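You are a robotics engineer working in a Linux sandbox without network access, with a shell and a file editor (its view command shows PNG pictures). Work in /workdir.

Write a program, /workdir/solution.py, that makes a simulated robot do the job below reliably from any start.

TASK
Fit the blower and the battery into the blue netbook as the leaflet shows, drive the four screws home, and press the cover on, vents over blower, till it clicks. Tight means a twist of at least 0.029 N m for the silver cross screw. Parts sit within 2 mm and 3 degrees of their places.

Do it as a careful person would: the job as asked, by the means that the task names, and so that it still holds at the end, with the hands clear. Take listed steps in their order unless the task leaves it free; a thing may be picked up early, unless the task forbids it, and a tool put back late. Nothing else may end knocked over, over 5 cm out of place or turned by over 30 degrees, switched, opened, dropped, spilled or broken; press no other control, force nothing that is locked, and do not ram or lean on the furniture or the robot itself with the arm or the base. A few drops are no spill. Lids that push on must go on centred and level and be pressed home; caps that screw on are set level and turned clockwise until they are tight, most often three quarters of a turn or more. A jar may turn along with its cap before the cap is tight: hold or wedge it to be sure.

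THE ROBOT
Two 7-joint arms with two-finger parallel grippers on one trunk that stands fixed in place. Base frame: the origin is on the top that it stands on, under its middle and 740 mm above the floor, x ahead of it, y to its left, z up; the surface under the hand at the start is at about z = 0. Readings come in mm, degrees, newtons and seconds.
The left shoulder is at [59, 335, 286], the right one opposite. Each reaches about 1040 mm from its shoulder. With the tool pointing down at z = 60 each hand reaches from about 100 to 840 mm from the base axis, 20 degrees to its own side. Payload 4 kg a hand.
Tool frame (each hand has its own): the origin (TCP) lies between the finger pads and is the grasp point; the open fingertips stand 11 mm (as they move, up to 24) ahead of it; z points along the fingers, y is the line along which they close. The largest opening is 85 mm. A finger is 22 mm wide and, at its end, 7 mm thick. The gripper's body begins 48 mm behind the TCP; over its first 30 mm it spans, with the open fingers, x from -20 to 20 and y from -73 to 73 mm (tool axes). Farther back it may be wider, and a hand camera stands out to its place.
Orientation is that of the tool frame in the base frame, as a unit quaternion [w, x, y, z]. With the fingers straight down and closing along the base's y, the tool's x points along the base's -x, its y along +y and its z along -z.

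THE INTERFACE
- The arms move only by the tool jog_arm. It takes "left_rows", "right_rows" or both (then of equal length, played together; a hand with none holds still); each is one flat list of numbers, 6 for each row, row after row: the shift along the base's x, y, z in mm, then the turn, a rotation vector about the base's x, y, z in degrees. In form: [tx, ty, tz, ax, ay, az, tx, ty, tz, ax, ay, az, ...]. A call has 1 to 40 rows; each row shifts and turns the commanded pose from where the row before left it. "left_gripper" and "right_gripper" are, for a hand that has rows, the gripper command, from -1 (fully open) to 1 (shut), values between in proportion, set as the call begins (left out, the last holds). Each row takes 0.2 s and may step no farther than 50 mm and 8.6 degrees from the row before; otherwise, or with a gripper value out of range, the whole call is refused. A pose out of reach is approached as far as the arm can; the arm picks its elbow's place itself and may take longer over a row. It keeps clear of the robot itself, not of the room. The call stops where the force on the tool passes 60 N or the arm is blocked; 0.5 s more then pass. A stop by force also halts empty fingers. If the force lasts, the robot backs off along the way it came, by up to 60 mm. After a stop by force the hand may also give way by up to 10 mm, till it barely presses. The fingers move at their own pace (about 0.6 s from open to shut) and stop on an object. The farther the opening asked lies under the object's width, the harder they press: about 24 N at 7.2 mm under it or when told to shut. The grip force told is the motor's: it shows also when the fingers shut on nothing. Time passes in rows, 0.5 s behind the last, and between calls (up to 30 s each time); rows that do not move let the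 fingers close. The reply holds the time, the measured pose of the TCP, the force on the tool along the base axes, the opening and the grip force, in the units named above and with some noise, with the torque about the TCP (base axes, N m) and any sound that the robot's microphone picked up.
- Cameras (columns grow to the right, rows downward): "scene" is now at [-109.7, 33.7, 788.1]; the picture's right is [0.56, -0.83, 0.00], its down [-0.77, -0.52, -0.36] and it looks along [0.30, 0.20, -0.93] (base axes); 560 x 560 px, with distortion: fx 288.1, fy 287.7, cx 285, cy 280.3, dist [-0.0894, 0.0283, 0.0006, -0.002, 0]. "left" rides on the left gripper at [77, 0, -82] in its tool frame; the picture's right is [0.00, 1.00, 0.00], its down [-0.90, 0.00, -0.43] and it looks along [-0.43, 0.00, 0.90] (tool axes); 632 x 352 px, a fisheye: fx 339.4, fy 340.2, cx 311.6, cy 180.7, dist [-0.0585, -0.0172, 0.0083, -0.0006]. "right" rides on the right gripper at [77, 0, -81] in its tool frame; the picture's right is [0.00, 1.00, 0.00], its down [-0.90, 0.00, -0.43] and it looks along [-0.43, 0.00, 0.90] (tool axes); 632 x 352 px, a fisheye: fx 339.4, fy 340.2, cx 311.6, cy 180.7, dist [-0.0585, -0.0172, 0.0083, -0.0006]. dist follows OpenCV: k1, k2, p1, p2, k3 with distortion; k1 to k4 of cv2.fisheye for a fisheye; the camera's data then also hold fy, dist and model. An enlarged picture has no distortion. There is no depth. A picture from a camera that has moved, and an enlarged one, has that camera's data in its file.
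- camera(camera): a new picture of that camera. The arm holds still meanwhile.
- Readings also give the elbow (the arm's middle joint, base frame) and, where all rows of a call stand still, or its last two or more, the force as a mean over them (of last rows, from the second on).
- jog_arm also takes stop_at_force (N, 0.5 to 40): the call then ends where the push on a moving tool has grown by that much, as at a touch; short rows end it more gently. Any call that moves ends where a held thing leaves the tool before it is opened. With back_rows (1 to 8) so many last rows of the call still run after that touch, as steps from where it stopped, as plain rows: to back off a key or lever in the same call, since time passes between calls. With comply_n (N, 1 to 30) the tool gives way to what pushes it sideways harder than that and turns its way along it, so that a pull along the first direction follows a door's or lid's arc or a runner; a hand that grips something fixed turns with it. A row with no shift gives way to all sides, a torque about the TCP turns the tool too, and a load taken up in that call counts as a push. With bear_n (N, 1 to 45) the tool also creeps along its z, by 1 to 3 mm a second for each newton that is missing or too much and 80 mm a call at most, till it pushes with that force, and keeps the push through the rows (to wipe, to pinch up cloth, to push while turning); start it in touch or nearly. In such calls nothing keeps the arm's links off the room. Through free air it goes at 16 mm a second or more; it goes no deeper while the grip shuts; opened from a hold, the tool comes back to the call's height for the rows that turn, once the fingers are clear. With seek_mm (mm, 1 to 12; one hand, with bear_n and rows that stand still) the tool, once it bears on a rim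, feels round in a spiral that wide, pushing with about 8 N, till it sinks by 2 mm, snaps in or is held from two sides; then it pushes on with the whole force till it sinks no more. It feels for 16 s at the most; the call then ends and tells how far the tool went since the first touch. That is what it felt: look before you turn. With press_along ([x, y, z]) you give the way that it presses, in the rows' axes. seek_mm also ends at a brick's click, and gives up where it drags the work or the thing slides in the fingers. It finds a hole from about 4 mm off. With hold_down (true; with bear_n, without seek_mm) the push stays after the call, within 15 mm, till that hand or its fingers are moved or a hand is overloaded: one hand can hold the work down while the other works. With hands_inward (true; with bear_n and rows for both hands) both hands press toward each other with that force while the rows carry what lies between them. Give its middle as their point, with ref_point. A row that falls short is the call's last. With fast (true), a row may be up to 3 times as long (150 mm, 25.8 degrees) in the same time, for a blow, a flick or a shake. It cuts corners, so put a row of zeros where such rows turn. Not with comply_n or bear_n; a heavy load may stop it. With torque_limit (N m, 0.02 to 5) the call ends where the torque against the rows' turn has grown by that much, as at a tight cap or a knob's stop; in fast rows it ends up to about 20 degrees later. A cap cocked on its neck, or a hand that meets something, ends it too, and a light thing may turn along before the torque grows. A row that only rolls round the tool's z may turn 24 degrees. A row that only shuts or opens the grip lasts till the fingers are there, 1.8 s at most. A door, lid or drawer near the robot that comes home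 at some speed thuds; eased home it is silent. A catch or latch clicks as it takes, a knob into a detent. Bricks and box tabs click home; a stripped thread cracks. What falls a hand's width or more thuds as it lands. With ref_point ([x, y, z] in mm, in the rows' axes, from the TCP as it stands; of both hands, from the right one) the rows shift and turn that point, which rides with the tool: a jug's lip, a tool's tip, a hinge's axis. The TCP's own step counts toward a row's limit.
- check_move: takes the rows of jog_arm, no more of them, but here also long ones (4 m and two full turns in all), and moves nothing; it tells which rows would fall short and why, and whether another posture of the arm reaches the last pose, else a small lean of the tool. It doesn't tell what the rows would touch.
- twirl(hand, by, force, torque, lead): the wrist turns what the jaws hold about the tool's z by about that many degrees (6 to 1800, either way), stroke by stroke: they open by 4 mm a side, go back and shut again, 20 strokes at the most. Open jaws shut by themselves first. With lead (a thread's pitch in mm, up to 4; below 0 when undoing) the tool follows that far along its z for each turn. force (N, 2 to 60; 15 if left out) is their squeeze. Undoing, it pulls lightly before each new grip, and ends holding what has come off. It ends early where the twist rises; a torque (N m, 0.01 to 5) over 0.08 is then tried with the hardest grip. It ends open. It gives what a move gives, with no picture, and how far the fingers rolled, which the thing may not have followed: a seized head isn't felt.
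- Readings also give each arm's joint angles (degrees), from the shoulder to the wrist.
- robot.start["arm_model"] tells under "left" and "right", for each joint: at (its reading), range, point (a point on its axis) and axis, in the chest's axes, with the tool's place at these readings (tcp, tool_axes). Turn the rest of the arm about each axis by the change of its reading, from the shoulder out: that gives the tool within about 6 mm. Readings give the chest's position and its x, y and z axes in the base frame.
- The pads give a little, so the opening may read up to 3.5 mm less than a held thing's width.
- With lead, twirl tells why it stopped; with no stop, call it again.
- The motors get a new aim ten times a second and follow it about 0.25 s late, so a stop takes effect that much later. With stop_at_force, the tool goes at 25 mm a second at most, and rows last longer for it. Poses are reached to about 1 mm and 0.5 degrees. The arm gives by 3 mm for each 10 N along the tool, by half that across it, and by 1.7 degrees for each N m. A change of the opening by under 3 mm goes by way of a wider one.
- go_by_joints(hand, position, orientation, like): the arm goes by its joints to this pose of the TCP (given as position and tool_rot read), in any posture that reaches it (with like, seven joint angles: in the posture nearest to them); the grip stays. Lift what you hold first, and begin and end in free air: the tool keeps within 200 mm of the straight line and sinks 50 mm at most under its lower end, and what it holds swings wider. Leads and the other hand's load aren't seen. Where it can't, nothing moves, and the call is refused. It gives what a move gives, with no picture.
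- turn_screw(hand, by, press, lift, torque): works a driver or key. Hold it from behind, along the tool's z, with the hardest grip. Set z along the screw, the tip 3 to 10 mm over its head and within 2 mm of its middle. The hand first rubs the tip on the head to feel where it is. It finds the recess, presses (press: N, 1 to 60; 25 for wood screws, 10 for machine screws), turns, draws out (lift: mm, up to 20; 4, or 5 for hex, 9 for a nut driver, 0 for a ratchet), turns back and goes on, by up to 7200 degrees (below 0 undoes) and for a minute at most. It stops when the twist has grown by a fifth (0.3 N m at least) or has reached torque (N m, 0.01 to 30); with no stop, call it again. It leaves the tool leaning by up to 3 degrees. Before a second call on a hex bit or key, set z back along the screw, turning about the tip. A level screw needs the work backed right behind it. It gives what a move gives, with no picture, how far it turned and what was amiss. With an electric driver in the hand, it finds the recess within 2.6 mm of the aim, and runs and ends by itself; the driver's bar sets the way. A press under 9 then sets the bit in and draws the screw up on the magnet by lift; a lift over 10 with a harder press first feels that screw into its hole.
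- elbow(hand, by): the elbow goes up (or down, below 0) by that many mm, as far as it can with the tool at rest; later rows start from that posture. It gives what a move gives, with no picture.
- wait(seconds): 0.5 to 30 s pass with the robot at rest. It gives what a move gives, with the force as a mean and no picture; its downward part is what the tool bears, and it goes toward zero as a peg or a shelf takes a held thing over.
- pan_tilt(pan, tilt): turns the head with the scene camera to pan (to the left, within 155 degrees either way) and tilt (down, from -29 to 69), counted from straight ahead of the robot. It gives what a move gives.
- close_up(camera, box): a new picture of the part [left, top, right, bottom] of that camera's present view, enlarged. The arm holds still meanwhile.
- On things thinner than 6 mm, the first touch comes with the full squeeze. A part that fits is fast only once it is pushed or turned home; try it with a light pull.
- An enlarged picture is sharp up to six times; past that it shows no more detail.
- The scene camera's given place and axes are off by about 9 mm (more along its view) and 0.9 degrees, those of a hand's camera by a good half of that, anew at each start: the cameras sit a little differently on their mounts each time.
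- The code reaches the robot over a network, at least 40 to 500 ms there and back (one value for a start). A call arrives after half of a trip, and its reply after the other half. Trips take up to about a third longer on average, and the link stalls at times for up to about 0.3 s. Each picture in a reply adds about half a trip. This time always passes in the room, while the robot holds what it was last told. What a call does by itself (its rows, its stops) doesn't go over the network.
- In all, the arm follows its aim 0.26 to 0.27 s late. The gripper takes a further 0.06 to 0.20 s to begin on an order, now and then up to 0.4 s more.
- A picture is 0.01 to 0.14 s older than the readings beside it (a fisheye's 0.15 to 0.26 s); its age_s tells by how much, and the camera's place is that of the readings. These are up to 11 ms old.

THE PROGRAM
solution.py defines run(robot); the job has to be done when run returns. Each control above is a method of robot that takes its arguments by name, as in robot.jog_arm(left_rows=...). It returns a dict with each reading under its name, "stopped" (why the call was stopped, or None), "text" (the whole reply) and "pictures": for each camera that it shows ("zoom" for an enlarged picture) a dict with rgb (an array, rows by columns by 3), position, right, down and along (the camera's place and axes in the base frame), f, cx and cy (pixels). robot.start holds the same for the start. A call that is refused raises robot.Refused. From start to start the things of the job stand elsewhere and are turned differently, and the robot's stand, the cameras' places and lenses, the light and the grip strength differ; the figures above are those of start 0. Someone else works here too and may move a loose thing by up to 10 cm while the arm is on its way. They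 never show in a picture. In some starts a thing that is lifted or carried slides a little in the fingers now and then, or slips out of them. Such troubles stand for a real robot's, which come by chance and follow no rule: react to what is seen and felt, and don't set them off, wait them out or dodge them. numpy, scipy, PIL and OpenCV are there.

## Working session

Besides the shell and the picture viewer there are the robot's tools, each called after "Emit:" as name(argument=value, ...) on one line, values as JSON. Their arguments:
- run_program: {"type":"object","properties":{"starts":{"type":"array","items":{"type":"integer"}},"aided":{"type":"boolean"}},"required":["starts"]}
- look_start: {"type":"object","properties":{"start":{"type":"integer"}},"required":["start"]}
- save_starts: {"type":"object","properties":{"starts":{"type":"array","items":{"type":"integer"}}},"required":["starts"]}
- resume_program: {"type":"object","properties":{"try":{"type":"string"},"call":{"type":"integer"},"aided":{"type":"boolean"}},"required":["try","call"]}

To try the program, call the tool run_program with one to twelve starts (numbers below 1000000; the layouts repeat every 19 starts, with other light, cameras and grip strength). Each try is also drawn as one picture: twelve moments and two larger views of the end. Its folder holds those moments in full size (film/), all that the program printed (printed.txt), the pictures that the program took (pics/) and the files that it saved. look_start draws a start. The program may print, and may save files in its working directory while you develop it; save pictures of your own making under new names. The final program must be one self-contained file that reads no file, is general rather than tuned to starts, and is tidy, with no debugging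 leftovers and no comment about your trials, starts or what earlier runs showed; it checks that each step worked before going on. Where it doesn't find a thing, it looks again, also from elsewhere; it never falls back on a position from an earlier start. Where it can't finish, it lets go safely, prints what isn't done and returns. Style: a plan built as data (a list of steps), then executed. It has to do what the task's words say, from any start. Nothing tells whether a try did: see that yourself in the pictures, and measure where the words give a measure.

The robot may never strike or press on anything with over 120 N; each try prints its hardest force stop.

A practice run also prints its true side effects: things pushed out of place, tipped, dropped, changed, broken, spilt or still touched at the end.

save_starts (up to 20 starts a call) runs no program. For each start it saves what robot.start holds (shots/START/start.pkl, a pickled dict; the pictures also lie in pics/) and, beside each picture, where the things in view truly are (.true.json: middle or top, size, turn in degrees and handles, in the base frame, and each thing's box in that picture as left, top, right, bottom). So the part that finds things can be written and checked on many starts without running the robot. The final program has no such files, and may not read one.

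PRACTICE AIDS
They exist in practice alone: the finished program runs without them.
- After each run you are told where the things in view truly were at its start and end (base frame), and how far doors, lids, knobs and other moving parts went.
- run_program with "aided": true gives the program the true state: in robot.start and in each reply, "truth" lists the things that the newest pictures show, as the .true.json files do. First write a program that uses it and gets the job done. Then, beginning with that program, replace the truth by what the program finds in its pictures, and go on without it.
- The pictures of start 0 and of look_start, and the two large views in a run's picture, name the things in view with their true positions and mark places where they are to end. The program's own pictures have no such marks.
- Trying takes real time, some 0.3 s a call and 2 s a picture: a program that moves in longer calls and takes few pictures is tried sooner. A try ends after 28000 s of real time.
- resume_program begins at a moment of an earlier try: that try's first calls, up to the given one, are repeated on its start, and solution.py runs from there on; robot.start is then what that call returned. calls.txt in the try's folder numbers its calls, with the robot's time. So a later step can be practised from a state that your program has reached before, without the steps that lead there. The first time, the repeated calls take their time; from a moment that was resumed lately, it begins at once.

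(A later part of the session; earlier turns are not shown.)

```bash
cd /workdir; cat src/i_handling.py
```

```text
# ---------------------------------------------------------------- picking up and putting down

# `after` is the shape in which the thing is put down, and the tool's pose in that.
Grasp = namedtuple("Grasp", "hand hold width posture after score")
Held = namedtuple("Held", "thing grip")
SPIRAL = [(0, 0)] + [(radius * np.cos(angle), radius * np.sin(angle)) for radius, count in ((1, 6), (2, 10))
                     for angle in np.arange(count) * 2 * np.pi / count]


class Handler(Bench):
    """Moves things about.

    `held` is the thing in the working hand with its pose in the tool's axes; `misses` are tool poses that got no grip.
    """

    def __init__(self, robot):
        super().__init__(robot)
        self.held, self.misses = None, []

    # -- choosing grips and places

    def near(self, thing, pose):
        """What the fingers' ends may come close to when they hold the thing at this pose."""
        known = [other.name for other in self.resting_things()]
        return ["table", thing.name] + [name for name, blocks in self.room.items() if any(
            block.distance(pose[:3, 3]) < (15 if name in known else 4) for block in blocks)]

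    def snags(self, thing, tools, opening):
        """A cost for each tool pose: for misses, and for how deep the fingers would be in other things as they shut."""
        ends = finger_points(opening, 6 if thing.name in SEATS else 2)
        points = np.array([apply(tool, ends) for tool in tools])
        depths = np.maximum(self.relief(points, [thing]) - points[..., 2], 0).max(1)
        missed = sum(np.abs((tools - miss) / (0.15, 0.15, 0.15, 3)).max((1, 2)) < 1 for miss in self.misses)
        slanting = 200 * np.abs(tools[:, 2, 1]) * (thing.shape is DRIVER_STANDS)
        return 3 * depths + 15 * missed + slanting - UNFIT * (depths > 2.5) * (thing in self.screws)

    def placing(self, hand, thing, shape, hold, width, goal, near=None):
        """The stance in which the hand has the thing at the goal. A round thing may be turned."""
        yaws = np.arange(-180, 180, 15) if shape.model.round else np.zeros(1)
        return hand.stance([goal @ flat(yaw=yaw) @ hold for yaw in yaws], width + 8, 0.03 * np.abs(yaws),
                           touching=self.near(thing, goal), rise=shape.rise, near=near)

    def best_grasp(self, thing, goal, shifting=False, hands=None, were=None):
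        """The best way to take the thing so that the same hand can put it at `goal` (if one is given), or None.

        `were` is a shape and a pose to suppose for it.
        """
        shape, pose = were or (thing.shape, thing.pose)
        best, most = None, UNFIT / 2
        for hand in sorted(hands or self.hands.values(), key=lambda hand: hand is not self.hand):
            for holds in shape.holds:
                cost = holds.cost + 6 * (hand is not self.hand) + 4 * (not hand.calibrated)
                if most > 28 - cost or not holds.serve(shifting):
                    continue
                tools, opening = pose @ np.array(holds.poses), holds.width + shape.room
                start = hand.stance(tools, opening, self.snags(thing, tools, opening),
                                    touching=self.near(thing, pose), rise=shape.rise)
                score, hold = start.score - cost, inverse(pose) @ start.pose
                after = holds.turned or (shape, hold)
                if score > most and goal is not None:
                    end = self.placing(hand, thing, *after, holds.width, goal, start.posture)
                    score = min(score, end.score - cost - self.snags(thing, start.pose[None], opening)[0])
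                if score > most:
                    best, most = Grasp(hand, hold, holds.width, start.posture, after, score), score
        return best

    def free_places(self, thing, turns=(0, 45, -45, 90, -90, 135, -135, 180)):
        """Places to put the thing down: the stand that it came from, then bare spots of the table nearby."""
        if thing.base and thing.home is not None:
            yield thing.home
        spots = corners(range(40, 480, 20), range(-400, 800, 20), (10,))
        gaps = [block.distance(spots) for name, blocks in self.room.items()
                if name not in ("table", thing.name) for block in blocks]
        gaps += [length(spots[:, :2] - hand.linkage.shoulder[:2]) - 180 for hand in self.hands.values()]
        lack = np.maximum(thing.model.radius + 30 - np.min(gaps, 0), 0)
        too_near = np.maximum(140 - np.min([*gaps[-2:], length(spots) - 100], 0), 0)
        pose, tried = self.held_pose if self.held else thing.pose, []
        for spot in spots[np.argsort(20 * lack + 2 * too_near + length(spots - pose[:3, 3]))]:
            if len(tried) < 12 and all(length(spot - other) > 70 for other in tried):
                tried.append(spot)
                for turn in (0,) if thing.shape is SCREW_STANDS else turns:
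                    yield flat(*spot[:2], 0, yaw_of(pose) + turn)

    def free_place(self, thing, suits):
        for place in filter(suits, self.free_places(thing)):
            return place
        raise OutOfReach(f"there is no place to which the {thing.name} can be brought")

    # -- pushing

    def poke(self, tools, thing, rise, costs=0.0, opening=0, way=np.zeros(3), stroke=0):
        """Bring a hand `rise` over the best of these tool poses at the thing, and give that pose.

        From there the hand can go on by `way`, or turn clockwise by `stroke`.
        """
        stances, touching = {}, self.near(thing, thing.pose) + self.near(thing, flat(*way) @ thing.pose)
        for hand in self.hands.values():
            later = np.min([[stance.score for stance in hand.stances(flat(*shift) @ tools, opening, touching=touching)]
                            for shift in np.linspace(way, 0, int(length(way) / 50) + 1, endpoint=False)], 0)
            stances[hand] = hand.stance(tools, opening, costs + 15 * (hand is not self.hand) + np.maximum(-later, 0),
                                        touching=touching, rise=rise, stroke=stroke)
        hand = max(stances, key=lambda hand: stances[hand].score)
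        if stances[hand].score < UNFIT / 2:
            raise OutOfReach(f"the {thing.name} is out of reach")
        self.use(hand)
        hand.fingers(opening)
        hand.approach(stances[hand], rise)
        hand.settle(flat(z=rise) @ stances[hand].pose)
        return stances[hand].pose

    def ways_out(self, thing):
        """Level shifts along which the thing could slide to where it has more room; the best first."""
        reach, middle, balls = 210 + int(thing.model.radius), thing.pose[:3, 3], thing.shape.balls(thing.pose)
        grid = corners(*[range(-reach, reach + 1)] * 2, (0,)) + middle
        level = np.abs(self.relief(grid, [thing]) + 0.5 - middle[2]) < 2.8
        for name in self.room.keys() - {"table", *[other.name for other in self.resting_things()]}:
            for block in self.room[name]:
                level &= block.distance(grid + (0, 0, 10)) > 0
        room = cv2.distanceTransform(np.uint8(level).reshape(2 * reach + 1, -1), cv2.DIST_L2, 5)
        shifts = np.array([[apply(flat(yaw=yaw_of(self.netbook.pose) + yaw), (far, 0, 0)) for far in range(0, 200, 2)]
                           for yaw in np.arange(0, 360, 7.5)])
        cells = np.round(shifts[..., None, :] + balls[:, :3] - middle + reach).astype(int)
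        gaps = (room[cells[..., 0], cells[..., 1]] - balls[:, 3]).min(-1)
        passable = np.minimum.accumulate(gaps, 1) > np.clip(gaps[0, 0], -1.5, 0) - 1.2
        gains = (passable & (gaps > 8.5)) * (np.minimum(gaps, 15 + thing.model.radius / 3) - gaps[0, 0] - 0.02 * length(shifts))
        return [shifts[i, gains[i].argmax()] for i in np.argsort(-gains.max(1)) if gains[i].max() > 1]

    def push_starts(self, thing, way):
        """Tool poses, each with its cost, from which the fingers can follow the way, low enough to take the thing along.

        They start behind the thing where there is room, and else on top of it.
        """
        at, opening, poses, costs = thing.shape.pushers
        start = flat(*apply(thing.pose, at), np.degrees(np.arctan2(way[1], way[0])))
        stations = np.r_[-15:5:2, np.linspace(5, length(way), 4)]
        tools = np.array([start @ flat(station) @ poses for station in stations])
        points = finger_points(opening) @ tools[..., :3, :3].swapaxes(-1, -2) + tools[..., None, :3, 3]
        past_others = np.maximum.accumulate((self.relief(points, [thing]) - points[..., 2]).max(-1)[::-1])[::-1]
        past_thing = 0
        for *middle, height, radius in thing.shape.balls(thing.pose):
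            bulge = np.sqrt(np.maximum(radius ** 2 - length(points[..., :2] - middle) ** 2, 0))
            past_thing = np.maximum(past_thing, ((bulge > 0) * (height + bulge - points[..., 2])).max(-1))
        heights, crest = np.maximum(past_others, past_thing), past_thing.max(0)
        costs = (costs - 6 * (crest - heights) + 5 * (crest.max() - crest) - 0.3 * stations[:, None]
                 - UNFIT * ((past_others > crest - 1) | (stations[:, None] > 0)))
        tools[..., 2, 3] += heights
        best = np.argsort(costs, None)[:120]
        return tools.reshape(-1, 4, 4)[best], costs.ravel()[best]

    def push_out(self, thing):
        """Push a thing that has been dropped in a cramped place a little toward open ground. False if it can't be."""
        for way in self.ways_out(thing)[:4] if thing.shape.pushers and thing.pushes < 12 else ():
            way *= min(1, 3 * thing.model.radius / length(way))
            tools, costs = self.push_starts(thing, way)
            with contextlib.suppress(OutOfReach):
                self.poke(tools, thing, 20, costs, thing.shape.pushers.opening, way)
                hand, thing.pushes = self.hand, thing.pushes + 1
                hand.touch(24, 2, step=0.6)
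                way = way + unit(way) * 8
                count = min(40, int(length(way) / 1.5))
                hand.jog([np.r_[way / count, 0, 0, 0]] * count, bear_n=2, press_along=[0, 0, -1], stop_at_force=6)
                hand.lift(25)
                self.note(thing, flat(*0.45 * way) @ thing.pose)
                return True
        return False

    # -- picking up

    def confirm(self, thing, earlier):
        """With the fingers just over the thing: is it still there? If so, measure it in both pictures."""
        if thing in self.screws:
            return screw_shows(self.hand.look(thing.middle, 12), thing.pose)
        target = self.foot if thing is self.driver else thing
        view = self.hand.look(target.middle, target.model.radius + 10)
        fit = fit_lying(target.model, [earlier, view], target.pose, 2)
        if measure(target.model, [view], fit.pose, 1, np.zeros(6)).score < 0.4:
            return False
        self.note(target, fit.pose)
        return True

    def lower_fingers(self, thing, target):
        """Lower the open fingers round a thing; round a fallen one till they meet what it lies on. False if they snag."""
        hand, shape = self.hand, thing.shape
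        hand.settle(flat(z=shape.rise) @ target, 1.2)
        met = hand.touch(shape.rise - 5, 4, step=3)
        short = (hand.pose - target)[2, 3]
        if shape.fallen:
            hand.settle(flat(z=max(short, 2) + 2 * met) @ target, 0.8)
            hand.touch(14, 1.5, step=0.5)
            return (hand.pose - target)[2, 3] < 3.5 or thing is self.driver or self.netbook.body.distance(thing.middle) > 0
        if not met or short < 4:
            hand.settle(flat(z=met * max(short + 0.7, 0)) @ target, 0.8)
        return not met or short < 4

    def regrip_flats(self):
        """While the fingers are on the edges of the driver's eight-sided handle, turn them toward its flats."""
        hand, way = self.hand, -np.sign(self.hand.posture[6]) * self.hand.linkage.signs[6]
        for _ in range(3):
            before = hand.opening
            if before < FLATS + 0.5:
                return
            hand.fingers(FLATS + DRIVER_STANDS.room)
            hand.settle(hand.pose @ flat(yaw=way * (22.5 - np.degrees(np.arccos(min(before / EDGES, 1))))))
            hand.fingers(0)
            way *= -1 if hand.opening > before + 0.3 else 1

    def comes_loose(self, thing):
        """A light pull tells whether the fingers have caught more than the thing. The first may only ease a strain."""
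        pulls = (self.hand.jog([[0, 0, 1.5, 0, 0, 0]] * 4, stop_at_force=thing.weight + 3) for _ in range(2))
        return thing.shape is DRIVER_STANDS or not all(pull["stopped"] for pull in pulls)

    def take(self, thing, grasp, view):
        """Grip the thing and lift it. False if that didn't work."""
        hand, shape = grasp.hand, thing.shape
        self.use(hand)
        hand.fingers(grasp.width + shape.room)
        hand.approach(Stance(thing.pose @ grasp.hold, grasp.posture, 0), shape.rise)
        if not (shape.fallen or self.confirm(thing, view)):
            return False
        target = thing.pose @ grasp.hold
        if self.lower_fingers(thing, target):
            hand.fingers(0)
            if shape is DRIVER_STANDS:
                self.regrip_flats()
            grip = inverse(grasp.after[1]) if shape.fallen else inverse(hand.pose) @ thing.pose
            width, slack = (8, 5.5) if shape is grasp.after[0] is SCREW_LIES else (grasp.width, 3.4 if shape.fallen else 2)
            if abs(hand.opening - width) < slack and self.comes_loose(thing):
                self.lift_off(thing, grasp.after[0], grip)
                return True
            hand.fingers(grasp.width + shape.room)
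        self.misses.append(target)
        hand.lift(shape.rise)
        return False

    def lift_off(self, thing, shape, grip):
        self.vacate(thing)
        if thing.home is None:
            thing.home = thing.pose
        thing.shape, thing.seat = shape, None
        self.driver_stowed &= thing is not self.driver
        grip[1, 3] *= not thing.model.round
        self.hold(thing, grip)
        self.hand.lift(shape.rise)

    def screw_in_the_way(self, part, view, goal, shifting):
        """A screw that stands on the blower or the battery, or so near that the part can't be gripped."""
        if part not in (self.blower, self.battery):
            return None
        for base, reach in ((0, 20), (part.middle[2], 0)):
            for head in filter(is_screw, screw_heads([view], part.middle, part.model.radius + reach, base, 12)):
                pose = self.resting(view, head.pose, SCREW.level)
                if abs(pose[2, 3] - base) < 4 and self.may_be_screw(pose):
                    self.note_screw(SCREW_STANDS, pose)
        screw = min(self.screws, key=lambda screw: part.body.distance(screw.pose[:3, 3]), default=None)
        gap = part.body.distance(screw.pose[:3, 3]) if screw else np.inf
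        on_top = gap < 2 and screw.pose[2, 3] > part.pose[2, 3] + 4
        return screw if on_top or gap < 40 and not self.best_grasp(part, goal, shifting) else None

    def sight(self, thing):
        if thing in self.screws:
            return self.locate_screw(thing)
        return self.check_foot() if thing.shape is DRIVER_STANDS else self.locate(thing)

    def pick(self, thing, goal, shifting=False, hands=None):
        """Take the thing with a hand that can bring it to the goal. If none can, it is first put somewhere else."""
        for attempt in range(5):
            shape, grasp = thing.shape, self.best_grasp(thing, goal, shifting, hands)
            chosen = grasp.hand if grasp else self.hand
            self.use(chosen)
            view = self.sight(thing)
            if thing.shape is not shape:
                raise Trouble(f"the {thing.name} doesn't rest as it seemed to")
            screw = self.screw_in_the_way(thing, view, goal, shifting)
            grasp = self.best_grasp(thing, goal, shifting, hands)
            if screw:
                self.move_aside(screw, self.hole(1, SCREW_SET))
            elif grasp is None and (shifting or shape is DRIVER_STANDS):
                raise OutOfReach(f"the {thing.name} is out of reach")
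            elif grasp is None:
                self.move_aside(thing, goal)
            elif grasp.hand in (chosen, self.hand) and self.take(thing, grasp, view):
                return
            elif attempt == 2 and shape.fallen:
                self.push_out(thing)
        thing.missed = True
        raise Trouble(f"the {thing.name} could not be gripped")

    # -- holding

    def hold(self, thing, grip):
        self.held, self.hand.load = Held(thing, grip), thing.shape.balls(grip)

    @property
    def held_pose(self):
        return self.hand.pose @ self.held.grip

    def holds(self, thing):
        return self.held is not None and self.held.thing is thing

    def shift_held(self, shift):
        """The held thing has turned out to be this far from where it was thought to be."""
        self.hold(self.held.thing, inverse(self.hand.pose) @ flat(*shift) @ self.held_pose)

    def stance_for(self, goal):
        thing, grip = self.held
        return self.placing(self.hand, thing, thing.shape, inverse(grip), self.hand.opening, goal)

    def carry(self, goal):
        """Bring the held thing over the goal."""
        stance = self.stance_for(goal)
        if stance.posture is None:
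            raise Trouble(f"the {self.held.thing.name} can't be brought to its place as it is held")
        self.hand.approach(stance, self.held.thing.shape.rise)

    def check_grip(self):
        """Measure how a flat part sits in the fingers. Gives the picture with the part marked as hidden."""
        hand, part = self.hand, self.held.thing
        view = hand.look(apply(hand.pose, (part.model.radius / 3, 0, 30)), 150, at_load=True)
        pivot = hand.pose @ flat(z=fingertips(hand.opening) - 4)
        sag, droops = (3, (0, -3, 3)) if part is self.cover else (0.7, (0,))
        starts = [(pivot @ frame((slide, 0, 0), (droop, 0, 0)) @ inverse(pivot) @ self.held_pose, reach)
                  for droop in droops for slide, reach in ((0, 2.5), (0, 7), (-4.5, 2.5), (4.5, 2.5))]
        fit = max((measure(part.model, [view], start, reach, (3, 0.3, 1.5, sag, 3, 0.7), pivot) for start, reach in starts),
                  key=lambda fit: fit.score)
        if fit.score > 0.5:
            self.hold(part, inverse(hand.pose) @ fit.pose)
        view.hide(part.shape.blocks(self.held_pose)[0].corners())
        return view

    def check_driver(self, reach=8):
        """Measure how the driver sits in the fingers. Gives the picture, or None if the driver doesn't show."""
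        hand, pivot = self.hand, self.hand.pose @ flat(z=8)
        if tilt_of(self.held.grip @ DOWN) < 25:
            view = hand.look(apply(self.held_pose, (0, 0, 12)), 21 + reach, at_load=True)
            fit = measure(DRIVER, [view], self.held_pose, reach, (0, 0.3, 0, 0.3, 4, 0), pivot)
            fit = fit._replace(pose=driver_by_its_collar(view, hand.pose, fit.pose))
        else:
            view = hand.look(apply(self.held_pose, (0, 0, 30)), 50, at_load=True)
            fit = max((measure(LYING_DRIVER, [view], swung(self.held_pose, pivot, swing) @ inverse(DRIVER_LAID), 4,
                               (1, 0.5, 1, 0.5, 4, 0.5), pivot) for swing in range(-28, 29, 4)), key=lambda fit: fit.score)
            fit = fit._replace(pose=fit.pose @ DRIVER_LAID)
        if fit.score < 0.5:
            return None
        self.hold(self.driver, inverse(hand.pose) @ fit.pose)
        return view

    # -- putting down

    def hold_at(self, pose, within=0.6):
        """Move the held thing to a pose close by. A round thing stays turned as it is."""
        if self.held.thing.model.round:
            pose = pose @ flat(yaw=yaw_of(inverse(pose) @ self.held_pose))
        self.hand.settle(pose @ inverse(self.held.grip), within)

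    def feel(self, goal, above, force, below=3):
        """Lower the held thing from `above` over the goal till it meets something. Gives the height that is left."""
        self.hold_at(flat(z=above) @ goal)
        self.hand.touch(above + below, force, step=0.6)
        return (self.held_pose - goal)[2, 3]

    def ease_in(self, goal, above, force, slack, step):
        """Lower the held thing into its seat, trying round about if it rides up. True once it is down."""
        for dx, dy in np.multiply(SPIRAL, step):
            left = self.feel(flat(dx, dy) @ goal, above, force)
            if left < slack:
                return True
            self.hand.lift(2)
            above = left + 2
        return False

    def release(self):
        thing, pose = self.held.thing, self.held_pose
        self.held = None
        self.note(thing, pose)
        self.hand.fingers(self.hand.opening + 9)
        self.hand.lift(thing.shape.rise)

    def set_down(self, place):
        thing = self.held.thing
        self.carry(place)
        if thing.name in SEATS:
            self.check_grip()
        self.feel(place, 8, 1.5, below=8)
        self.release()
        self.note(thing, flat(*thing.pose[:2, 3], place[2, 3], yaw_of(thing.pose)))

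    def move_aside(self, thing, goal):
        """Put the thing on a free place from which it can be brought to `goal`."""
        def suits(place):
            grasp = apart(place, thing.pose) > 25 and self.best_grasp(thing, place, shifting=True)
            return grasp and self.best_grasp(thing, goal, were=(grasp.after[0], place))

        if not self.best_grasp(thing, None, shifting=True):
            raise OutOfReach(f"the {thing.name} is out of reach")
        place = self.free_place(thing, suits)
        self.pick(thing, place, shifting=True)
        self.set_down(place)

    def stow_driver(self):
        """Stand the held driver in its foot. The hand feels for the hole, and gives way if the collar sticks."""
        for slack in (4, 7, 11):
            self.locate(self.foot)
            goal = flat(*self.foot.pose[:2, 3], DRIVER_REST)
            self.carry(goal)
            self.check_driver()
            caught = self.feel(goal, 42, 3) > 4
            for least, manner in ((11, {"seek_mm": 4}), (11, {"seek_mm": 2}), (4, {"comply_n": 1})):
                if (self.held_pose - goal)[2, 3] > least:
                    self.hand.jog([[0] * 6] * 5, bear_n=5, press_along=[0, 0, -1], **manner)
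            if (self.held_pose - goal)[2, 3] < slack and tilt_of(self.held_pose) < 5:
                self.driver_seat, self.driver_stowed = flat(0, 0, DRIVER_REST, yaw_of(self.held_pose)), True
                self.release()
                self.check_foot(doubtful=caught)
                return
            self.hand.lift(45)
        raise Trouble("the screwdriver doesn't go into its foot")

    def put_away(self):
        """Put down what is held: the driver into its foot, if it can, and anything else on a free place."""
        if self.held.thing.shape is DRIVER_STANDS:
            self.stow_driver()
        else:
            self.set_down(self.free_place(self.held.thing, lambda place: self.stance_for(place).score > 0))

    def note_slip(self):
        """The held thing has left the fingers, about where they are now. The driver may have dropped into its foot."""
        thing, pose = self.held.thing, self.held_pose
        self.held = None
        if thing in self.screws:
            self.forget(thing)
            self.suspect(pose)
        elif thing.shape is DRIVER_STANDS and apart(pose, self.foot.pose) < 25:
            self.driver_stowed = True
            self.note(self.foot, self.foot.pose)
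        elif thing is self.driver:
            self.lose_driver(pose)
        else:
            self.note(thing, flat(*pose[:2, 3], self.relief(pose[:3, 3]), yaw_of(pose)))
```

```bash
cd /workdir; cat dev/t6.py; cat dev/t5.py
```

```text
from v import *
S=pickle.load(open('/tmp/stows.pkl','rb'))
def driver_outline(eye):
    level=LYING_DRIVER.level
    def cast(profile):
        rings=np.vstack([np.c_[np.full(25,u),disc(0,level,r)] for u,r in profile])
        shadow=eye+(rings-eye)*(eye[2]-level)/(eye[2]-rings[:,2:])
        return cv2.convexHull(np.float32(shadow[:,:2]))[:,0].astype(float)
    pieces=((((-64,0.7),(-61,1.9),(-45,2)),ANYHOW),(((-45,3),(-41.7,5.1),(-31,5.1)),DARKER),(HANDLE[:3],GREENER),(HANDLE[2:4],ANYHOW),(HANDLE[3:7],ANYHOW))
    return Model([Part(cast(p),level+0.1*i,GREEN,c,level+0.1*i-0.1) for i,(p,c) in enumerate(pieces)],level,1.0)
def new(view,tool,held):
    pivot=tool@flat(z=8); fits=[]
    for swing in range(-18,19,6):
        pose=swung(held,pivot,swing)@inverse(DRIVER_LAID)
        m=driver_outline(apply(inverse(pose),view.camera[:3,3]))
        for slide in (-5,0,5):
            f=measure(m,[view],pose@flat(slide),3,(3,0.5,3,0.5,4,0.5),pivot); fits.append((f,m))
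    f,m=max(fits,key=lambda e:e[0].score)
    return f._replace(pose=f.pose@DRIVER_LAID),m,sorted([round(e[0].score,2) for e in fits])[-4:]
def old(view,tool,held):
    pivot=tool@flat(z=8)
    fit=max((measure(LYING_DRIVER,[view],swung(held,pivot,swing)@inverse(DRIVER_LAID),4,(1,0.5,1,0.5,4,0.5),pivot) for swing in range(-16,17,4)),key=lambda fit:fit.score)
    return fit._replace(pose=fit.pose@DRIVER_LAID)
def err(pose,t): return np.round(apply(inverse(pose),np.array(t['centre']))-(0,0,64),1)[[0,2]].tolist(),round(tilt_of(pose)-t['tilt'],1)
if __name__=='__main__':
  ims=[]
  for s in S:
    d=s['d']; grip=d['held'][1]
    if tilt_of(grip@DOWN)<25: continue
    v=Lazy([d],None)[0]; held=d['tool']@grip; t0=time.time()
    a=old(v,d['tool'],held); b,m,sc=new(v,d['tool'],held)
    print(s['run'],s['i'],round(tilt_of(grip@DOWN)),'true tilt',s['t']['tilt'],'old',err(a.pose,s['t']),round(a.score,2),'new',err(b.pose,s['t']),sc,round(time.time()-t0,1))
    if len(ims)<12 and s['i']%3==0: ims.append(overlay(v,m,b.pose@inverse(DRIVER_LAID),400,text=f"{s['run']} {s['i']}"))
  sheet(ims,4)
from v import *
out=[]
for p in sorted(glob.glob('/workdir/runs/0[345][0-9]_start*')):
    if not os.path.exists(p+'/pics.bin'): continue
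    if 'TRUE' not in open(p+'/trace.txt').read(): continue
    run=p.split('/')[-1]; V,C=loadlog(run)
    for i,d in enumerate(V.L):
        if 'check_driver<stow' not in d['tag'] or not d.get('held'): continue
        T=[t for t in d['truth'] or [] if t['name']=='green cross screwdriver']
        if not T: continue
        t=T[0]; tool=d['tool']; grip=d['held'][1]
        if length(np.array(t['centre'])-apply(tool@grip,(0,0,64)))>40: continue
        out.append(dict(run=run,i=i,d=d,t=t))
        print(run,i,'believed',np.round(grip[:3,3],1),round(tilt_of(grip@DOWN)),'world tilt',round(tilt_of(tool@grip),1),'true',t['tilt'],t['yaw'],'centre in believed frame',np.round(apply(inverse(tool@grip),np.array(t['centre'])),1))
pickle.dump(out,open('/tmp/stows.pkl','wb'))
```

```bash
cd /workdir; cat src/a_geometry.py src/b_models.py
```

```text
"""Fits a blower and a battery into a netbook, drives the battery's four screws home and presses the cover on.

Things are found by matching painted models to enlarged pictures, and measured by fitting the models' edges.
One arm works at a time, along routes that keep clear of everything seen. Each seat is felt for, and each
result is checked in a picture, by the twist or by the click. The plan is the list of steps at the end.

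Lengths are in mm, angles in degrees and forces in N. A pose is a 4 x 4 matrix, in the base frame unless said
otherwise. A thing's own axes are called u and v where they are level; u runs along its length.
"""

import contextlib
import itertools
from collections import Counter, namedtuple
from functools import partial
from operator import contains

import cv2
import numpy as np
from scipy.optimize import least_squares
from scipy.spatial.transform import Rotation


class Trouble(Exception):
    """Something that a step cannot put right by itself."""


# ---------------------------------------------------------------- frames

def frame(shift=(0, 0, 0), turn=(0, 0, 0)):
    """A 4 x 4 pose from a shift and a rotation vector."""
    pose = np.eye(4)
    pose[:3, :3] = cv2.Rodrigues(np.radians(np.array(turn, float)))[0]
    pose[:3, 3] = shift
    return pose


def flat(x=0.0, y=0.0, z=0.0, yaw=0.0):
    return frame((x, y, z), (0, 0, yaw))


def apply(pose, points):
    return np.asarray(points, float) @ pose[:3, :3].T + pose[:3, 3]


def inverse(pose):
    return np.linalg.inv(pose)


def swung(pose, pivot, angle):
    """The pose after a turn about the pivot's y axis."""
    return pivot @ frame(turn=(0, angle, 0)) @ inverse(pivot) @ pose


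def turn_of(pose):
    return np.degrees(Rotation.from_matrix(pose[:3, :3]).as_rotvec())


def yaw_of(pose):
    return np.degrees(np.arctan2(pose[1, 0], pose[0, 0]))


def tilt_of(pose):
    return np.degrees(np.arccos(np.clip(pose[2, 2], -1, 1)))


def apart(a, b):
    """The level distance between two poses."""
    return np.hypot(*(a - b)[:2, 3])


def length(vectors):
    return np.linalg.norm(vectors, axis=-1)


def unit(vectors):
    return vectors / np.maximum(length(vectors), 1e-9)[..., None]


def corners(*spans):
    return np.array(list(itertools.product(*spans)), float)


DOWN = frame(turn=(0, 180, 0))


class Box(namedtuple("Box", "pose half")):
    def corners(self):
        return apply(self.pose, corners(*[(-half, half) for half in self.half]))

    def distance(self, points):
        excess = np.abs(apply(inverse(self.pose), points)) - self.half
        return length(np.maximum(excess, 0)) + np.minimum(excess.max(-1), 0)


def box(pose, *spans):
    spans = np.array(spans, float)
    return Box(pose @ frame(spans.mean(1)), (spans[:, 1] - spans[:, 0]) / 2)

# ---------------------------------------------------------------- what the things look like

def disc(u, v, radius, start=0, end=360):
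    angles = np.radians(np.arange(start, end + 1e-6, 15))
    return np.stack([u + radius * np.cos(angles), v + radius * np.sin(angles)], 1)


def rect(u0, u1, v0, v1, radius=0):
    centres = ((u1 - radius, v1 - radius), (u0 + radius, v1 - radius),
               (u0 + radius, v0 + radius), (u1 - radius, v0 + radius))
    return np.vstack([disc(u, v, radius, 90 * i, 90 * i + 90) for i, (u, v) in enumerate(centres)])


def around(u, v, half):
    return rect(u - half, u + half, v - half, v + half)


# How a part stands out from what lies round it, as weights on red, green and blue.
LIGHTER, BLUER, GREENER = np.array([[.58, .58, .58], [-.75, -.2, .95], [-.5, 1, -.5]])
DARKER, WARMER, ANYHOW = -LIGHTER, -BLUER, np.zeros(3)
MAT, BLUE, BLACK = (95, 120, 100), (40, 75, 130), (45, 45, 47)
DARK, GREY, SILVER, WHITE = (70, 70, 72), (125, 125, 130), (155, 155, 162), (205, 205, 205)
COPPER, BRASS, GREEN = (160, 95, 55), (170, 135, 50), (35, 145, 55)

# A part is an outline at the height `top`; a solid one reaches down to `bottom`.
Part = namedtuple("Part", "outline top colour contrast bottom", defaults=(None, None))


class Model:
    """A thing as painted parts (to find it) and as points on their edges (to measure it)."""

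    def __init__(self, parts, level, spacing, round_=False):
        self.parts, self.level, self.round = parts, level, round_
        outlines = np.vstack([part.outline for part in parts])
        self.radius = length(outlines).max()
        self.grain = self.radius / 400
        self.rasters = [self.raster(part.outline) for part in parts]
        rows = []
        for index, part in enumerate(parts):
            if part.contrast is None:
                continue
            ring = np.vstack([part.outline, part.outline[:1]])
            run = np.r_[0, np.cumsum(length(np.diff(ring, axis=0)))]
            count = max(6, int(run[-1] / spacing))
            stations = (np.arange(count) + 0.5) * run[-1] / count
            before, points, after = (np.stack([np.interp(stations + ds, run, ring[:, i]) for i in (0, 1)], 1)
                                     for ds in (-0.4, 0, 0.4))
            for point, (du, dv), straight in zip(points, unit(after - before), length(after - before) > 0.78):
                if straight:
                    bottom = part.top if part.bottom is None else part.bottom
                    rows.append([*point, part.top, dv, -du, 0, bottom, index, *part.contrast])
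        rows = np.array(rows)
        self.points, self.normals, self.bottoms = rows[:, :3], rows[:, 3:6], rows[:, 6]
        self.owners, self.contrasts = rows[:, 7].astype(int), rows[:, 8:]

    def raster(self, outline):
        image = np.zeros((803, 803), np.uint8)
        return cv2.fillPoly(image, [np.round(outline / self.grain + 401).astype(np.int32)], 1) > 0

    def within(self, raster, points):
        column, row = np.moveaxis(np.clip(np.round(points[..., :2] / self.grain + 401), 0, 802).astype(int), -1, 0)
        return raster[row, column]

    def edges(self, eye):
        """The edge points as seen from `eye` (in the thing's axes), and which of them show."""
        points = self.points.copy()
        facing = np.sum(self.normals * (eye - points), 1) > 0
        points[facing, 2] = self.bottoms[facing]
        rays = eye - points
        shown = np.full(len(points), eye[2] > points[:, 2].max())
        outside = points + 0.5 * self.normals
        for index, (part, raster) in enumerate(zip(self.parts, self.rasters)):
            if part.bottom is None:
                continue
            for height in np.linspace(part.bottom, part.top, 3):
                rise = np.maximum(height - points[:, 2], 0)
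                crossing = outside + rays * (rise / np.maximum(rays[:, 2], 1))[:, None]
                shown &= ~(self.within(raster, crossing) & (self.owners < index) & (part.top > points[:, 2] + 0.05))
        return points, shown

    def heights(self, points):
        """How high the thing is over these points, which are in its own axes."""
        heights = np.full(points.shape[:-1], -np.inf)
        for part, raster in zip(self.parts, self.rasters):
            heights[self.within(raster, points)] = part.top
        return heights

    def painted(self, yaw, scale):
        """The thing from above, `scale` mm a pixel, and the pixels that belong to it or its edge."""
        half, fine = int(self.radius / scale) + 4, 3
        size = (2 * half + 1) * fine
        image, mask = np.full((size, size, 3), MAT, np.uint8), np.zeros((size, size), np.uint8)
        for part in self.parts:
            outline = part.outline @ flat(yaw=yaw)[:2, :2].T * fine / scale + (size - 1) / 2
            cv2.fillPoly(image, [np.round(outline).astype(np.int32)], part.colour)
            cv2.fillPoly(mask, [np.round(outline).astype(np.int32)], 1)
        image = cv2.resize(image, (2 * half + 1,) * 2, interpolation=cv2.INTER_AREA)
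        return image, cv2.dilate(mask[1::fine, 1::fine], np.ones((5, 5), np.uint8))


HOLES = ((-107, -60), (-60, -17), (60, -17), (107, -60))
TABS = [(u, v + 50) for u, v in HOLES]

NETBOOK = Model([
    Part(rect(-139.9, 139.9, -94.9, 94.9, 6), 24, BLUE, BLUER, 4.5),
    Part(rect(-137.8, 137.8, -92.8, 92.8, 4), 23.6, BLACK, WARMER),
    Part(rect(-137, 137, -92, 92), 10, BLACK),
    Part(rect(-133, 133, -89, 89), 10, GREY),
    Part(rect(-40, 133, 4, 88), 12.6, BLUE, BLUER),
    Part(rect(-110, -58, 75, 90), 20, COPPER),
    Part(rect(12, 44, 36, 68), 14.8, SILVER, LIGHTER),
    Part(np.array([(-58, 77), (-36, 77), (-20, 71), (-8, 57), (7, 48), (39, 48),
                   (39, 56), (9, 56), (-3, 63), (-15, 77), (-34, 85), (-58, 85)]), 18, COPPER),
    *[Part(rect(u - 9.5, u + 9.5, v - 1.5, v + 1.5), 15, DARK) for u in (-86.5, 86.5) for v in (-22, -78)],
    *[Part(rect(u - 1.5, u + 1.5, -44, -28), 15, DARK) for u in (-102, 102)],
    Part(rect(66, 88, 30, 74), 15, MAT),
    Part(rect(68.9, 85.1, 35.9, 62.1), 15.6, WHITE, LIGHTER),
    Part(rect(19.9, 40.1, 4.9, 11.1), 15.6, WHITE, LIGHTER),
    *[Part(rect(119.9, 135.1, v - 7.1, v + 7.1), 18.1, WHITE, LIGHTER) for v in (18, 42, 66)],
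    *[Part(rect(u - 9, u + 9, -88, -29), 18, BLACK) for u in (-125, 125)],
    *[Part(disc(u, v, 4.2), 16.4, BRASS, WARMER) for u, v in HOLES],
], level=16, spacing=5)

BLOWER = Model([
    Part(rect(24, 35.7, -4.1, 6.1), 4.9, BLACK, DARKER, 4.3),
    Part(rect(-35.7, -16, -24.1, -13.9), 4.9, BLACK, DARKER, 4.3),
    Part(disc(30, 1, 2), 4.9, MAT),
    Part(disc(-30, -19, 2), 4.9, MAT),
    Part(np.vstack([disc(0, -3, 24.45, 180, 360), [[24.45, 27.8], [-24.45, 27.8]]]), 8.2, SILVER, ANYHOW, 0.9),
    Part(disc(0, -3, 17.45), 8.3, DARK, DARKER),
    Part(disc(0, -3, 6.8), 9, WHITE, LIGHTER),
], level=8, spacing=2)

BATTERY = Model([
    *[Part(around(u, v, 7), 8, BLACK, DARKER, 7.2) for u, v in TABS],
    *[Part(disc(u, v, 2.25), 7.8, MAT, LIGHTER) for u, v in TABS],
    Part(rect(20.5, 39.5, 26, 34), 7, WHITE),
    Part(rect(-99.8, 99.8, -25.85, 25.85), 9, BLACK, DARKER, -0.5),
    Part(rect(58, 94.4, -3.35, 18.7), 9.7, WHITE, LIGHTER),
], level=10, spacing=3)

STRIPS = (73.7, -66.1)
COVER = Model([
    Part(rect(-139.9, 139.9, -94.9, 94.9, 8), 5.4, BLUE, BLUER, 3),
    *[Part(rect(u - 1.35, u + 1.35, v - 6.45, v + 6.45), 6.5, BLACK, DARKER)
      for u in np.linspace(-110.8, -58.8, 11) for v in (24, 40, 56)],
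    Part(rect(-22, 60, -33, -4), 6, (45, 70, 110)),
    *[Part(rect(-109.7, 109.7, v - 4.9, v + 4.9, 2), 12.6, BLACK, WARMER, 7) for v in STRIPS],
], level=6, spacing=5)

# The upright screwdriver as the hand that holds it sees it: the lower end of its handle, and that of its collar.
HANDLE_END, COLLAR_END = 39.7, 22.3
HANDLE_BODY = [Part(disc(0, 0, 8.6), 52, GREEN, None, 40.5), Part(disc(0, 0, 8.6), 127, GREEN, None, 52)]
DRIVER = Model([Part(disc(0, 0, 8.5), HANDLE_END, GREEN, GREENER), *HANDLE_BODY], level=128, spacing=0.7, round_=True)
COLLAR = Model([Part(disc(0, 0, 5.1), COLLAR_END, BLACK, DARKER), Part(disc(0, 0, 5.2), 39, BLACK, None, 23.1), *HANDLE_BODY],
               level=128, spacing=0.4, round_=True)

HANDLE = np.array([(-31, 5), (-26, 8.1), (-19, 8.5), (-8, 7.2), (2, 8.3), (15, 9.8), (34, 10.6), (46, 10.4),
                   (64.5, 9.3), (67, 4)])
LYING_DRIVER = Model([
    Part(rect(-64, -45, -2, 2), 10.6, SILVER, ANYHOW),
    Part(rect(-45, -31, -4.6, 4.6), 10.6, BLACK, DARKER),
    Part(np.vstack([HANDLE * (1, -1), HANDLE[::-1]]), 10.6, GREEN, ANYHOW),
    Part(rect(-14, 16, -7, 7), 10.6, DARK),
], level=10.6, spacing=3)

RIM, DRIVER_REST = 39.0, 6.0
FOOT = Model([
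    Part(disc(0, 0, 29.9), 5.2, BLACK, DARKER, 0.4),
    Part(disc(0, 0, 11), RIM, BLACK, None, 5.2),
], level=4, spacing=3, round_=True)

SCREW = Model([Part(disc(0, 0, 3.05), 12, SILVER, ANYHOW)], level=12, spacing=0.5, round_=True)

LYING_SCREW = Model([
    Part(np.vstack([disc(-4.6, 0.65, 1.3, 90, 180), disc(-4.6, -0.65, 1.3, 180, 270), [(0.9, -1.95), (0.9, -3.5)],
                    disc(4.2, -0.9, 2.6, 270, 360), disc(4.2, 0.9, 2.6, 0, 90), [(0.9, 3.5), (0.9, 1.95)]]),
         3.2, SILVER, ANYHOW),
], level=3.2, spacing=0.5)
```

```bash
cd /workdir; cat src/c_vision.py; grep -n "def driver_by_its_collar" -A32 src/d_finding.py; grep -n "def swung" -A8 src/*.py
```

```text
# ---------------------------------------------------------------- pictures

class View:
    """An enlarged picture. `mount` is the shared correction of its camera's given place and axes."""

    def __init__(self, picture, carrier, mount):
        self.rgb = picture["rgb"].astype(np.float32)
        self.f, self.centre = picture["f"], np.array([picture["cx"], picture["cy"]])
        self.carrier, self.mount, self.aim = carrier, mount, np.eye(4)
        self.aim[:3, :3] = carrier[:3, :3].T @ axes_of(picture)
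        self.clear = (self.rgb.sum(-1) > 0).astype(np.uint8)
        self.clear[:2] = self.clear[-2:] = self.clear[:, :2] = self.clear[:, -2:] = 0

    @property
    def camera(self):
        return self.carrier @ frame(self.mount[:3], self.mount[3:]) @ self.aim

    def pixels(self, points):
        local = apply(inverse(self.camera), points)
        return self.centre + self.f * local[..., :2] / np.maximum(local[..., 2:], 1e-3)

    def ground(self, pixels, height):
        """Where the rays through these pixels meet the level plane at `height`."""
        camera, offsets = self.camera, (np.asarray(pixels, float) - self.centre) / self.f
        rays = offsets @ camera[:3, :2].T + camera[:3, 2]
        return camera[:3, 3] + rays * (height - camera[2, 3]) / np.minimum(rays[..., 2:], -0.05)

    def sample(self, points):
        """The colours at a grid of points, and where they are not hidden."""
        pixels = np.clip(self.pixels(points), -9, 9999).astype(np.float32)
        return (cv2.remap(self.rgb, pixels, None, cv2.INTER_LINEAR),
                cv2.remap(self.clear, pixels, None, cv2.INTER_NEAREST) > 0)

    def hide(self, points):
        """Mark the convex body with these corners as part of the robot."""
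        ahead = apply(inverse(self.camera), points)[:, 2] > 5
        if ahead.sum() > 2:
            hull = cv2.convexHull(np.clip(self.pixels(points[ahead]), -2e4, 2e4).astype(np.int32))
            cv2.fillConvexPoly(self.clear, hull, 0)


def axes_of(picture):
    left, _, right = np.linalg.svd(np.stack([picture["right"], picture["down"], picture["along"]], 1))
    return left @ right


def by_camera(views):
    return [list(own) for _, own in itertools.groupby(views, lambda view: id(view.mount))]


class Chart:
    """Pictures laid flat on a level plane. Columns run along x, rows along y.

    Where pictures overlap the sharpest counts, but the first picture's camera goes before others.
    """

    def __init__(self, views, low, high, height, scale):
        self.low, self.scale = np.array(low[:2], float), scale
        xs, ys = (np.arange(low[i], high[i], scale) for i in (0, 1))
        self.rgb = np.zeros((len(ys), len(xs), 3), np.float32)
        self.views, self.height, self.source = views, height, np.full(self.rgb.shape[:2], -1)
        sharpness = np.zeros(self.rgb.shape[:2], np.float32)
        for index, view in enumerate(views):
            reach = view.ground(corners(*[(0, len(view.rgb))] * 2), height)[:, :2]
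            (c0, r0), (c1, r1) = np.maximum(self.cell([reach.min(0), reach.max(0)]), 0).astype(int)
            grid = np.stack(np.broadcast_arrays(xs[c0:c1], ys[r0:r1, None], height), -1)
            if not grid.size:
                continue
            detail = view.f / length(grid - view.camera[:3, 3])
            sharp, view.rgb = view.rgb, cv2.GaussianBlur(view.rgb, (0, 0), max(0.3, 0.4 * scale * detail.mean()))
            colours, clear = view.sample(grid)
            view.rgb = sharp
            detail += 100 * (view.mount is views[0].mount)
            better = clear & (detail > sharpness[r0:r1, c0:c1])
            self.rgb[r0:r1, c0:c1][better] = colours[better]
            sharpness[r0:r1, c0:c1][better] = detail[better]
            self.source[r0:r1, c0:c1][better] = index
        self.seen = sharpness > 0

    def cell(self, points):
        return (np.asarray(points, float)[..., :2] - self.low) / self.scale

    def place(self, cells):
        return self.low + np.asarray(cells, float) * self.scale

    def at(self, mask, points):
        column, row = np.moveaxis(np.clip(self.cell(points), 0, np.array(mask.shape[::-1]) - 1).astype(int), -1, 0)
        return mask[row, column]

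    def filled(self, outline):
        hull = cv2.convexHull(np.round(self.cell(outline)).astype(np.int32))
        return cv2.fillConvexPoly(np.zeros(self.seen.shape, np.uint8), hull, 1) > 0

    def shadow(self, blocks):
        """The part of the chart in which these boxes show."""
        mask = np.zeros_like(self.seen)
        for index in np.unique(self.source[self.seen]):
            view, part = self.views[index], self.source == index
            for block in blocks:
                mask |= part & self.filled(view.ground(view.pixels(block.corners()), self.height))
        return mask


def shades(rgb):
    """Brightness and two colour differences; light and colour cast only add to them."""
    red, green, blue = np.moveaxis(np.log(np.asarray(rgb, np.float32) + 10), -1, 0)
    return np.stack([(red + green + blue) / 3, blue - red, green - (red + blue) / 2], -1)


def peaks(score, spacing, count, least):
    """The highest separate peaks of a picture, as (column, row, value)."""
    score, found = score.copy(), []
    while len(found) < count and score.max() > least:
        row, column = np.unravel_index(score.argmax(), score.shape)
        found.append((column, row, score[row, column]))
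        cv2.circle(score, (int(column), int(row)), int(spacing), float(least), -1)
    return found


def likely_poses(model, views, low, high, base, yaws=range(0, 360, 6), cells=32):
    """Level poses, within a rectangle of the table, at which the pictures resemble the model; the best first."""
    scale = model.radius / cells
    margin = (int(model.radius / scale) + 4) * scale
    chart = Chart(views, np.subtract(low, margin), np.add(high, margin + scale), base + model.level, scale)
    if not chart.seen.any():
        return []
    image = shades(chart.rgb)
    image[~chart.seen] = np.median(image[chart.seen], 0)
    image = cv2.GaussianBlur(image - image.mean((0, 1)), (0, 0), 0.8)
    found = []
    for yaw in (0,) if model.round else yaws:
        paint, mask = model.painted(yaw, scale)
        mask = (mask / mask.sum()).astype(np.float32)
        paint = cv2.GaussianBlur(shades(paint), (0, 0), 0.8)
        paint -= np.einsum("ij,ijk->k", mask, paint)
        power = np.einsum("ij,ijk->", mask, paint ** 2)
        inner = np.s_[len(mask) // 2:-(len(mask) // 2), len(mask) // 2:-(len(mask) // 2)]
        spread = (cv2.filter2D((image ** 2).sum(-1), -1, mask) - (cv2.filter2D(image, -1, mask) ** 2).sum(-1))[inner]
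        score = cv2.matchTemplate(image, paint * mask[..., None], cv2.TM_CCORR)
        score /= np.sqrt(power * (np.maximum(spread, 0) + 0.1 * power))
        found += [(value, flat(*(chart.place((column, row)) + margin), base, yaw))
                  for column, row, value in peaks(score, 16, 2, 0.25)]
    best = []
    for _, pose in sorted(found, key=lambda entry: -entry[0]):
        if all(apart(pose, other) > model.radius / 4 or pose[:2, 0] @ other[:2, 0] < 0.9 for other in best):
            best.append(pose)
    return best[:4]


Match = namedtuple("Match", "view shown points pixels across found offsets")
Fit = namedtuple("Fit", "pose score shown")


def match_edges(model, pose, view, reach):
    """For each edge point that shows, the strongest fitting edge within `reach` mm across it."""
    eye = view.camera[:3, 3]
    points, shown = model.edges(apply(inverse(pose), eye))
    places, normals = apply(pose, points), model.normals @ pose[:3, :3].T
    tangents = np.cross(pose[:3, 2], normals)
    pixel = np.median(length(places - eye)) / view.f
    step = max(pixel * 0.7, reach / 12)
    count = int(np.ceil(max(reach, 2 * pixel) / step))
    offsets = np.arange(-count - 3, count + 4) * step
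    lines = places[:, None] + offsets[:, None] * normals[:, None]
    samples = [view.sample(lines + side * step * tangents[:, None]) for side in (-1.5, 0, 1.5)]
    shown &= samples[1][1].all(1)
    colours = sum(sample[0] for sample in samples) / 3
    inward = cv2.filter2D(colours, -1, np.array([[0.5, 1, 0, -1, -0.5]]))[:, 2:-2]
    strength = np.where(model.contrasts.any(1)[:, None], np.sum(inward * model.contrasts[:, None], -1), length(inward))
    strength /= colours.mean((1, 2))[:, None] + 30
    middle, inner = strength[:, 1:-1], offsets[3:-3]
    ridges = (middle >= strength[:, :-2]) & (middle >= strength[:, 2:]) & (middle > 0.07)
    best = np.argmax(ridges * np.minimum(middle, 0.6) * np.exp(-(inner / inner[-1]) ** 2), 1)
    rows = np.arange(len(best))
    a, b, c = (strength[rows, best + i] for i in range(3))
    offset = inner[best] + step * np.clip(0.5 * (c - a) / np.maximum(2 * b - a - c, 1e-6), -1, 1)
    edge = places + offset[:, None] * normals
    pixels = view.pixels(edge)
    across = unit(view.pixels(edge + tangents) - pixels)[:, ::-1] * (1, -1) * (length(edge - eye) / view.f)[:, None]
    slack = max(0.45, 1.2 * pixel)
    return Match(view, shown, points[shown], pixels[shown], across[shown] * 0.45 / slack,
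                 ridges[rows, best][shown], offset[shown] / slack)


LEVEL = (10, 10, 0, 0, 0, 10)
LOOSE = (10, 10, 6, 4, 4, 10)
MOUNT_PLAY = (6, 6, 6, 0.6, 0.6, 0.6)


def measure(model, views, pose, reach, play=LEVEL, pivot=None, mount=None, seen=()):
    """Fit the model's edges to the pictures. The score is the share of edge points that agree.

    `play` is how far the pose may be off along and about the axes of `pivot`. With `mount`, that
    camera's correction is fitted too; `seen` are then the poses that the pictures show one by one.
    """
    pivot = pose if pivot is None else pivot
    rest, play = inverse(pivot) @ pose, np.array(play, float)

    def posed(values):
        if mount is not None:
            mount[:] = values[6:] * MOUNT_PLAY
        return pivot @ frame(values[:3] * play[:3], values[3:6] * play[3:]) @ rest

    def errors(values):
        trial = posed(values)
        misses = np.concatenate([np.sum((m.view.pixels(apply(trial, m.points)) - m.pixels) * m.across, 1)[m.found]
                                 for m in matches]) / width
        return np.r_[misses / np.sqrt(1 + np.abs(misses)) / (1 + misses ** 2 / 16) ** 0.25, 0.7 * values]

    values = np.zeros(6) if mount is None else np.r_[np.zeros(6), mount / MOUNT_PLAY]
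    for reach in np.geomspace(max(reach, 1), 0.8, 5):
        matches = ([match_edges(model, own, view, 1) for own, view in zip(seen, views)]
                   or [match_edges(model, posed(values), view, reach) for view in views])
        seen, width = (), reach / 3
        values = least_squares(errors, values, method="lm", diff_step=None, xtol=1e-4, max_nfev=120).x
    pose = posed(values)
    matches = [match_edges(model, pose, view, 0.8) for view in views]
    agree = np.concatenate([m.found & (np.abs(m.offsets) < 1) for m in matches])
    return Fit(pose, agree.sum() / (len(agree) + 4), np.any([m.shown for m in matches], 0).mean())


def convincing(fit):
    return fit.score > 0.6 and fit.shown > 0.2


def fit_lying(model, views, pose, reach, play=LOOSE):
    """Fit a thing that most likely lies level at the pose's height, but may not."""
    level = measure(model, views, flat(*pose[:3, 3], yaw_of(pose)), reach)
    if model.round or level.score > 0.93:
        return level
    loose = max((measure(model, views, start, reach, play) for start in (pose, level.pose)), key=lambda fit: fit.score)
    return loose if loose.score > level.score + 0.04 else level


def search(model, views, low, high, base):
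    """The best fit of the model within a rectangle of the table, or None. Each camera is asked by itself."""
    fits = []
    for own in by_camera(views):
        for rough in likely_poses(model, own, low, high, base):
            showing = [view for view in own if view.sample(apply(rough, model.points)[None])[1].mean() > 0.1]
            window = rough[:2, 3] + np.outer((-1, 1), (1, 1)) * model.radius / 16
            for pose in likely_poses(model, showing, *window, base, yaw_of(rough) + np.linspace(-4.5, 4.5, 7), 70)[:1]:
                fits.append(fit_lying(model, showing, pose, 2 + model.radius / 25))
                if fits[-1].score > 0.75 and fits[-1].shown > 0.7:
                    return fits[-1]
    return max(filter(convincing, fits), key=lambda fit: fit.score * min(fit.shown, 0.6), default=None)
151:def driver_by_its_collar(view, tool, pose):
152-    """The pose of a held screwdriver whose handle ends where `pose` has it.
153-
154-    A collar that doesn't show has swung behind the handle.
155-    """
156-    grip = inverse(tool) @ pose
157-    pivot = tool @ frame(apply(grip, (0, 0, HANDLE_END)) + (8.5, 0, 0))
158-    straight = swung(pose, pivot, np.degrees(np.arctan2(grip[0, 2], -grip[2, 2])))
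159-    fits = [measure(COLLAR, [view], swung(straight, pivot, swing), 1.5, (0, 0, 0, 0.5, 4, 0), pivot)
160-            for swing in (-8, 0, 8, 16)]
161-    best = max(fits, key=lambda fit: fit.score * fit.shown ** 0.4 - 0.004 * tilt_of(inverse(pose) @ fit.pose))
162-    return best.pose if best.score > 0.5 else swung(straight, pivot, -14)
163-
164-
165-# ---------------------------------------------------------------- the table and what stands on it
166-
167-def table_pixels(chart):
168-    """Where the chart shows the bare green table."""
169-    tint = cv2.GaussianBlur(shades(chart.rgb), (0, 0), 0.8)
170-    greenish = chart.seen & (tint[..., 2] > 0.08) & (tint[..., 2] < 0.5)
171-    usual = np.median(tint[greenish], 0) if greenish.any() else np.zeros(3)
172-    return chart.seen & np.all(np.abs(tint - usual) < (0.9, 0.25, 0.45 * usual[2]), -1)
173-
174-
175-def balanced(views):
176-    """One camera's views, with their colours scaled so that the table looks as it does to the others."""
177-    views = list(filter(None, views))
178-    chart = Chart(views, (-80, -700), (600, 750), 0, 5)
179-    table = chart.rgb[table_pixels(chart)]
180-    for view in views if len(table) else ():
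181-        view.rgb *= MAT / np.median(table, 0)
182-    return views
183-
src/a_geometry.py:49:def swung(pose, pivot, angle):
src/a_geometry.py-50-    """The pose after a turn about the pivot's y axis."""
src/a_geometry.py-51-    return pivot @ frame(turn=(0, angle, 0)) @ inverse(pivot) @ pose
src/a_geometry.py-52-
src/a_geometry.py-53-
src/a_geometry.py-54-def turn_of(pose):
src/a_geometry.py-55-    return np.degrees(Rotation.from_matrix(pose[:3, :3]).as_rotvec())
src/a_geometry.py-56-
src/a_geometry.py-57-
```

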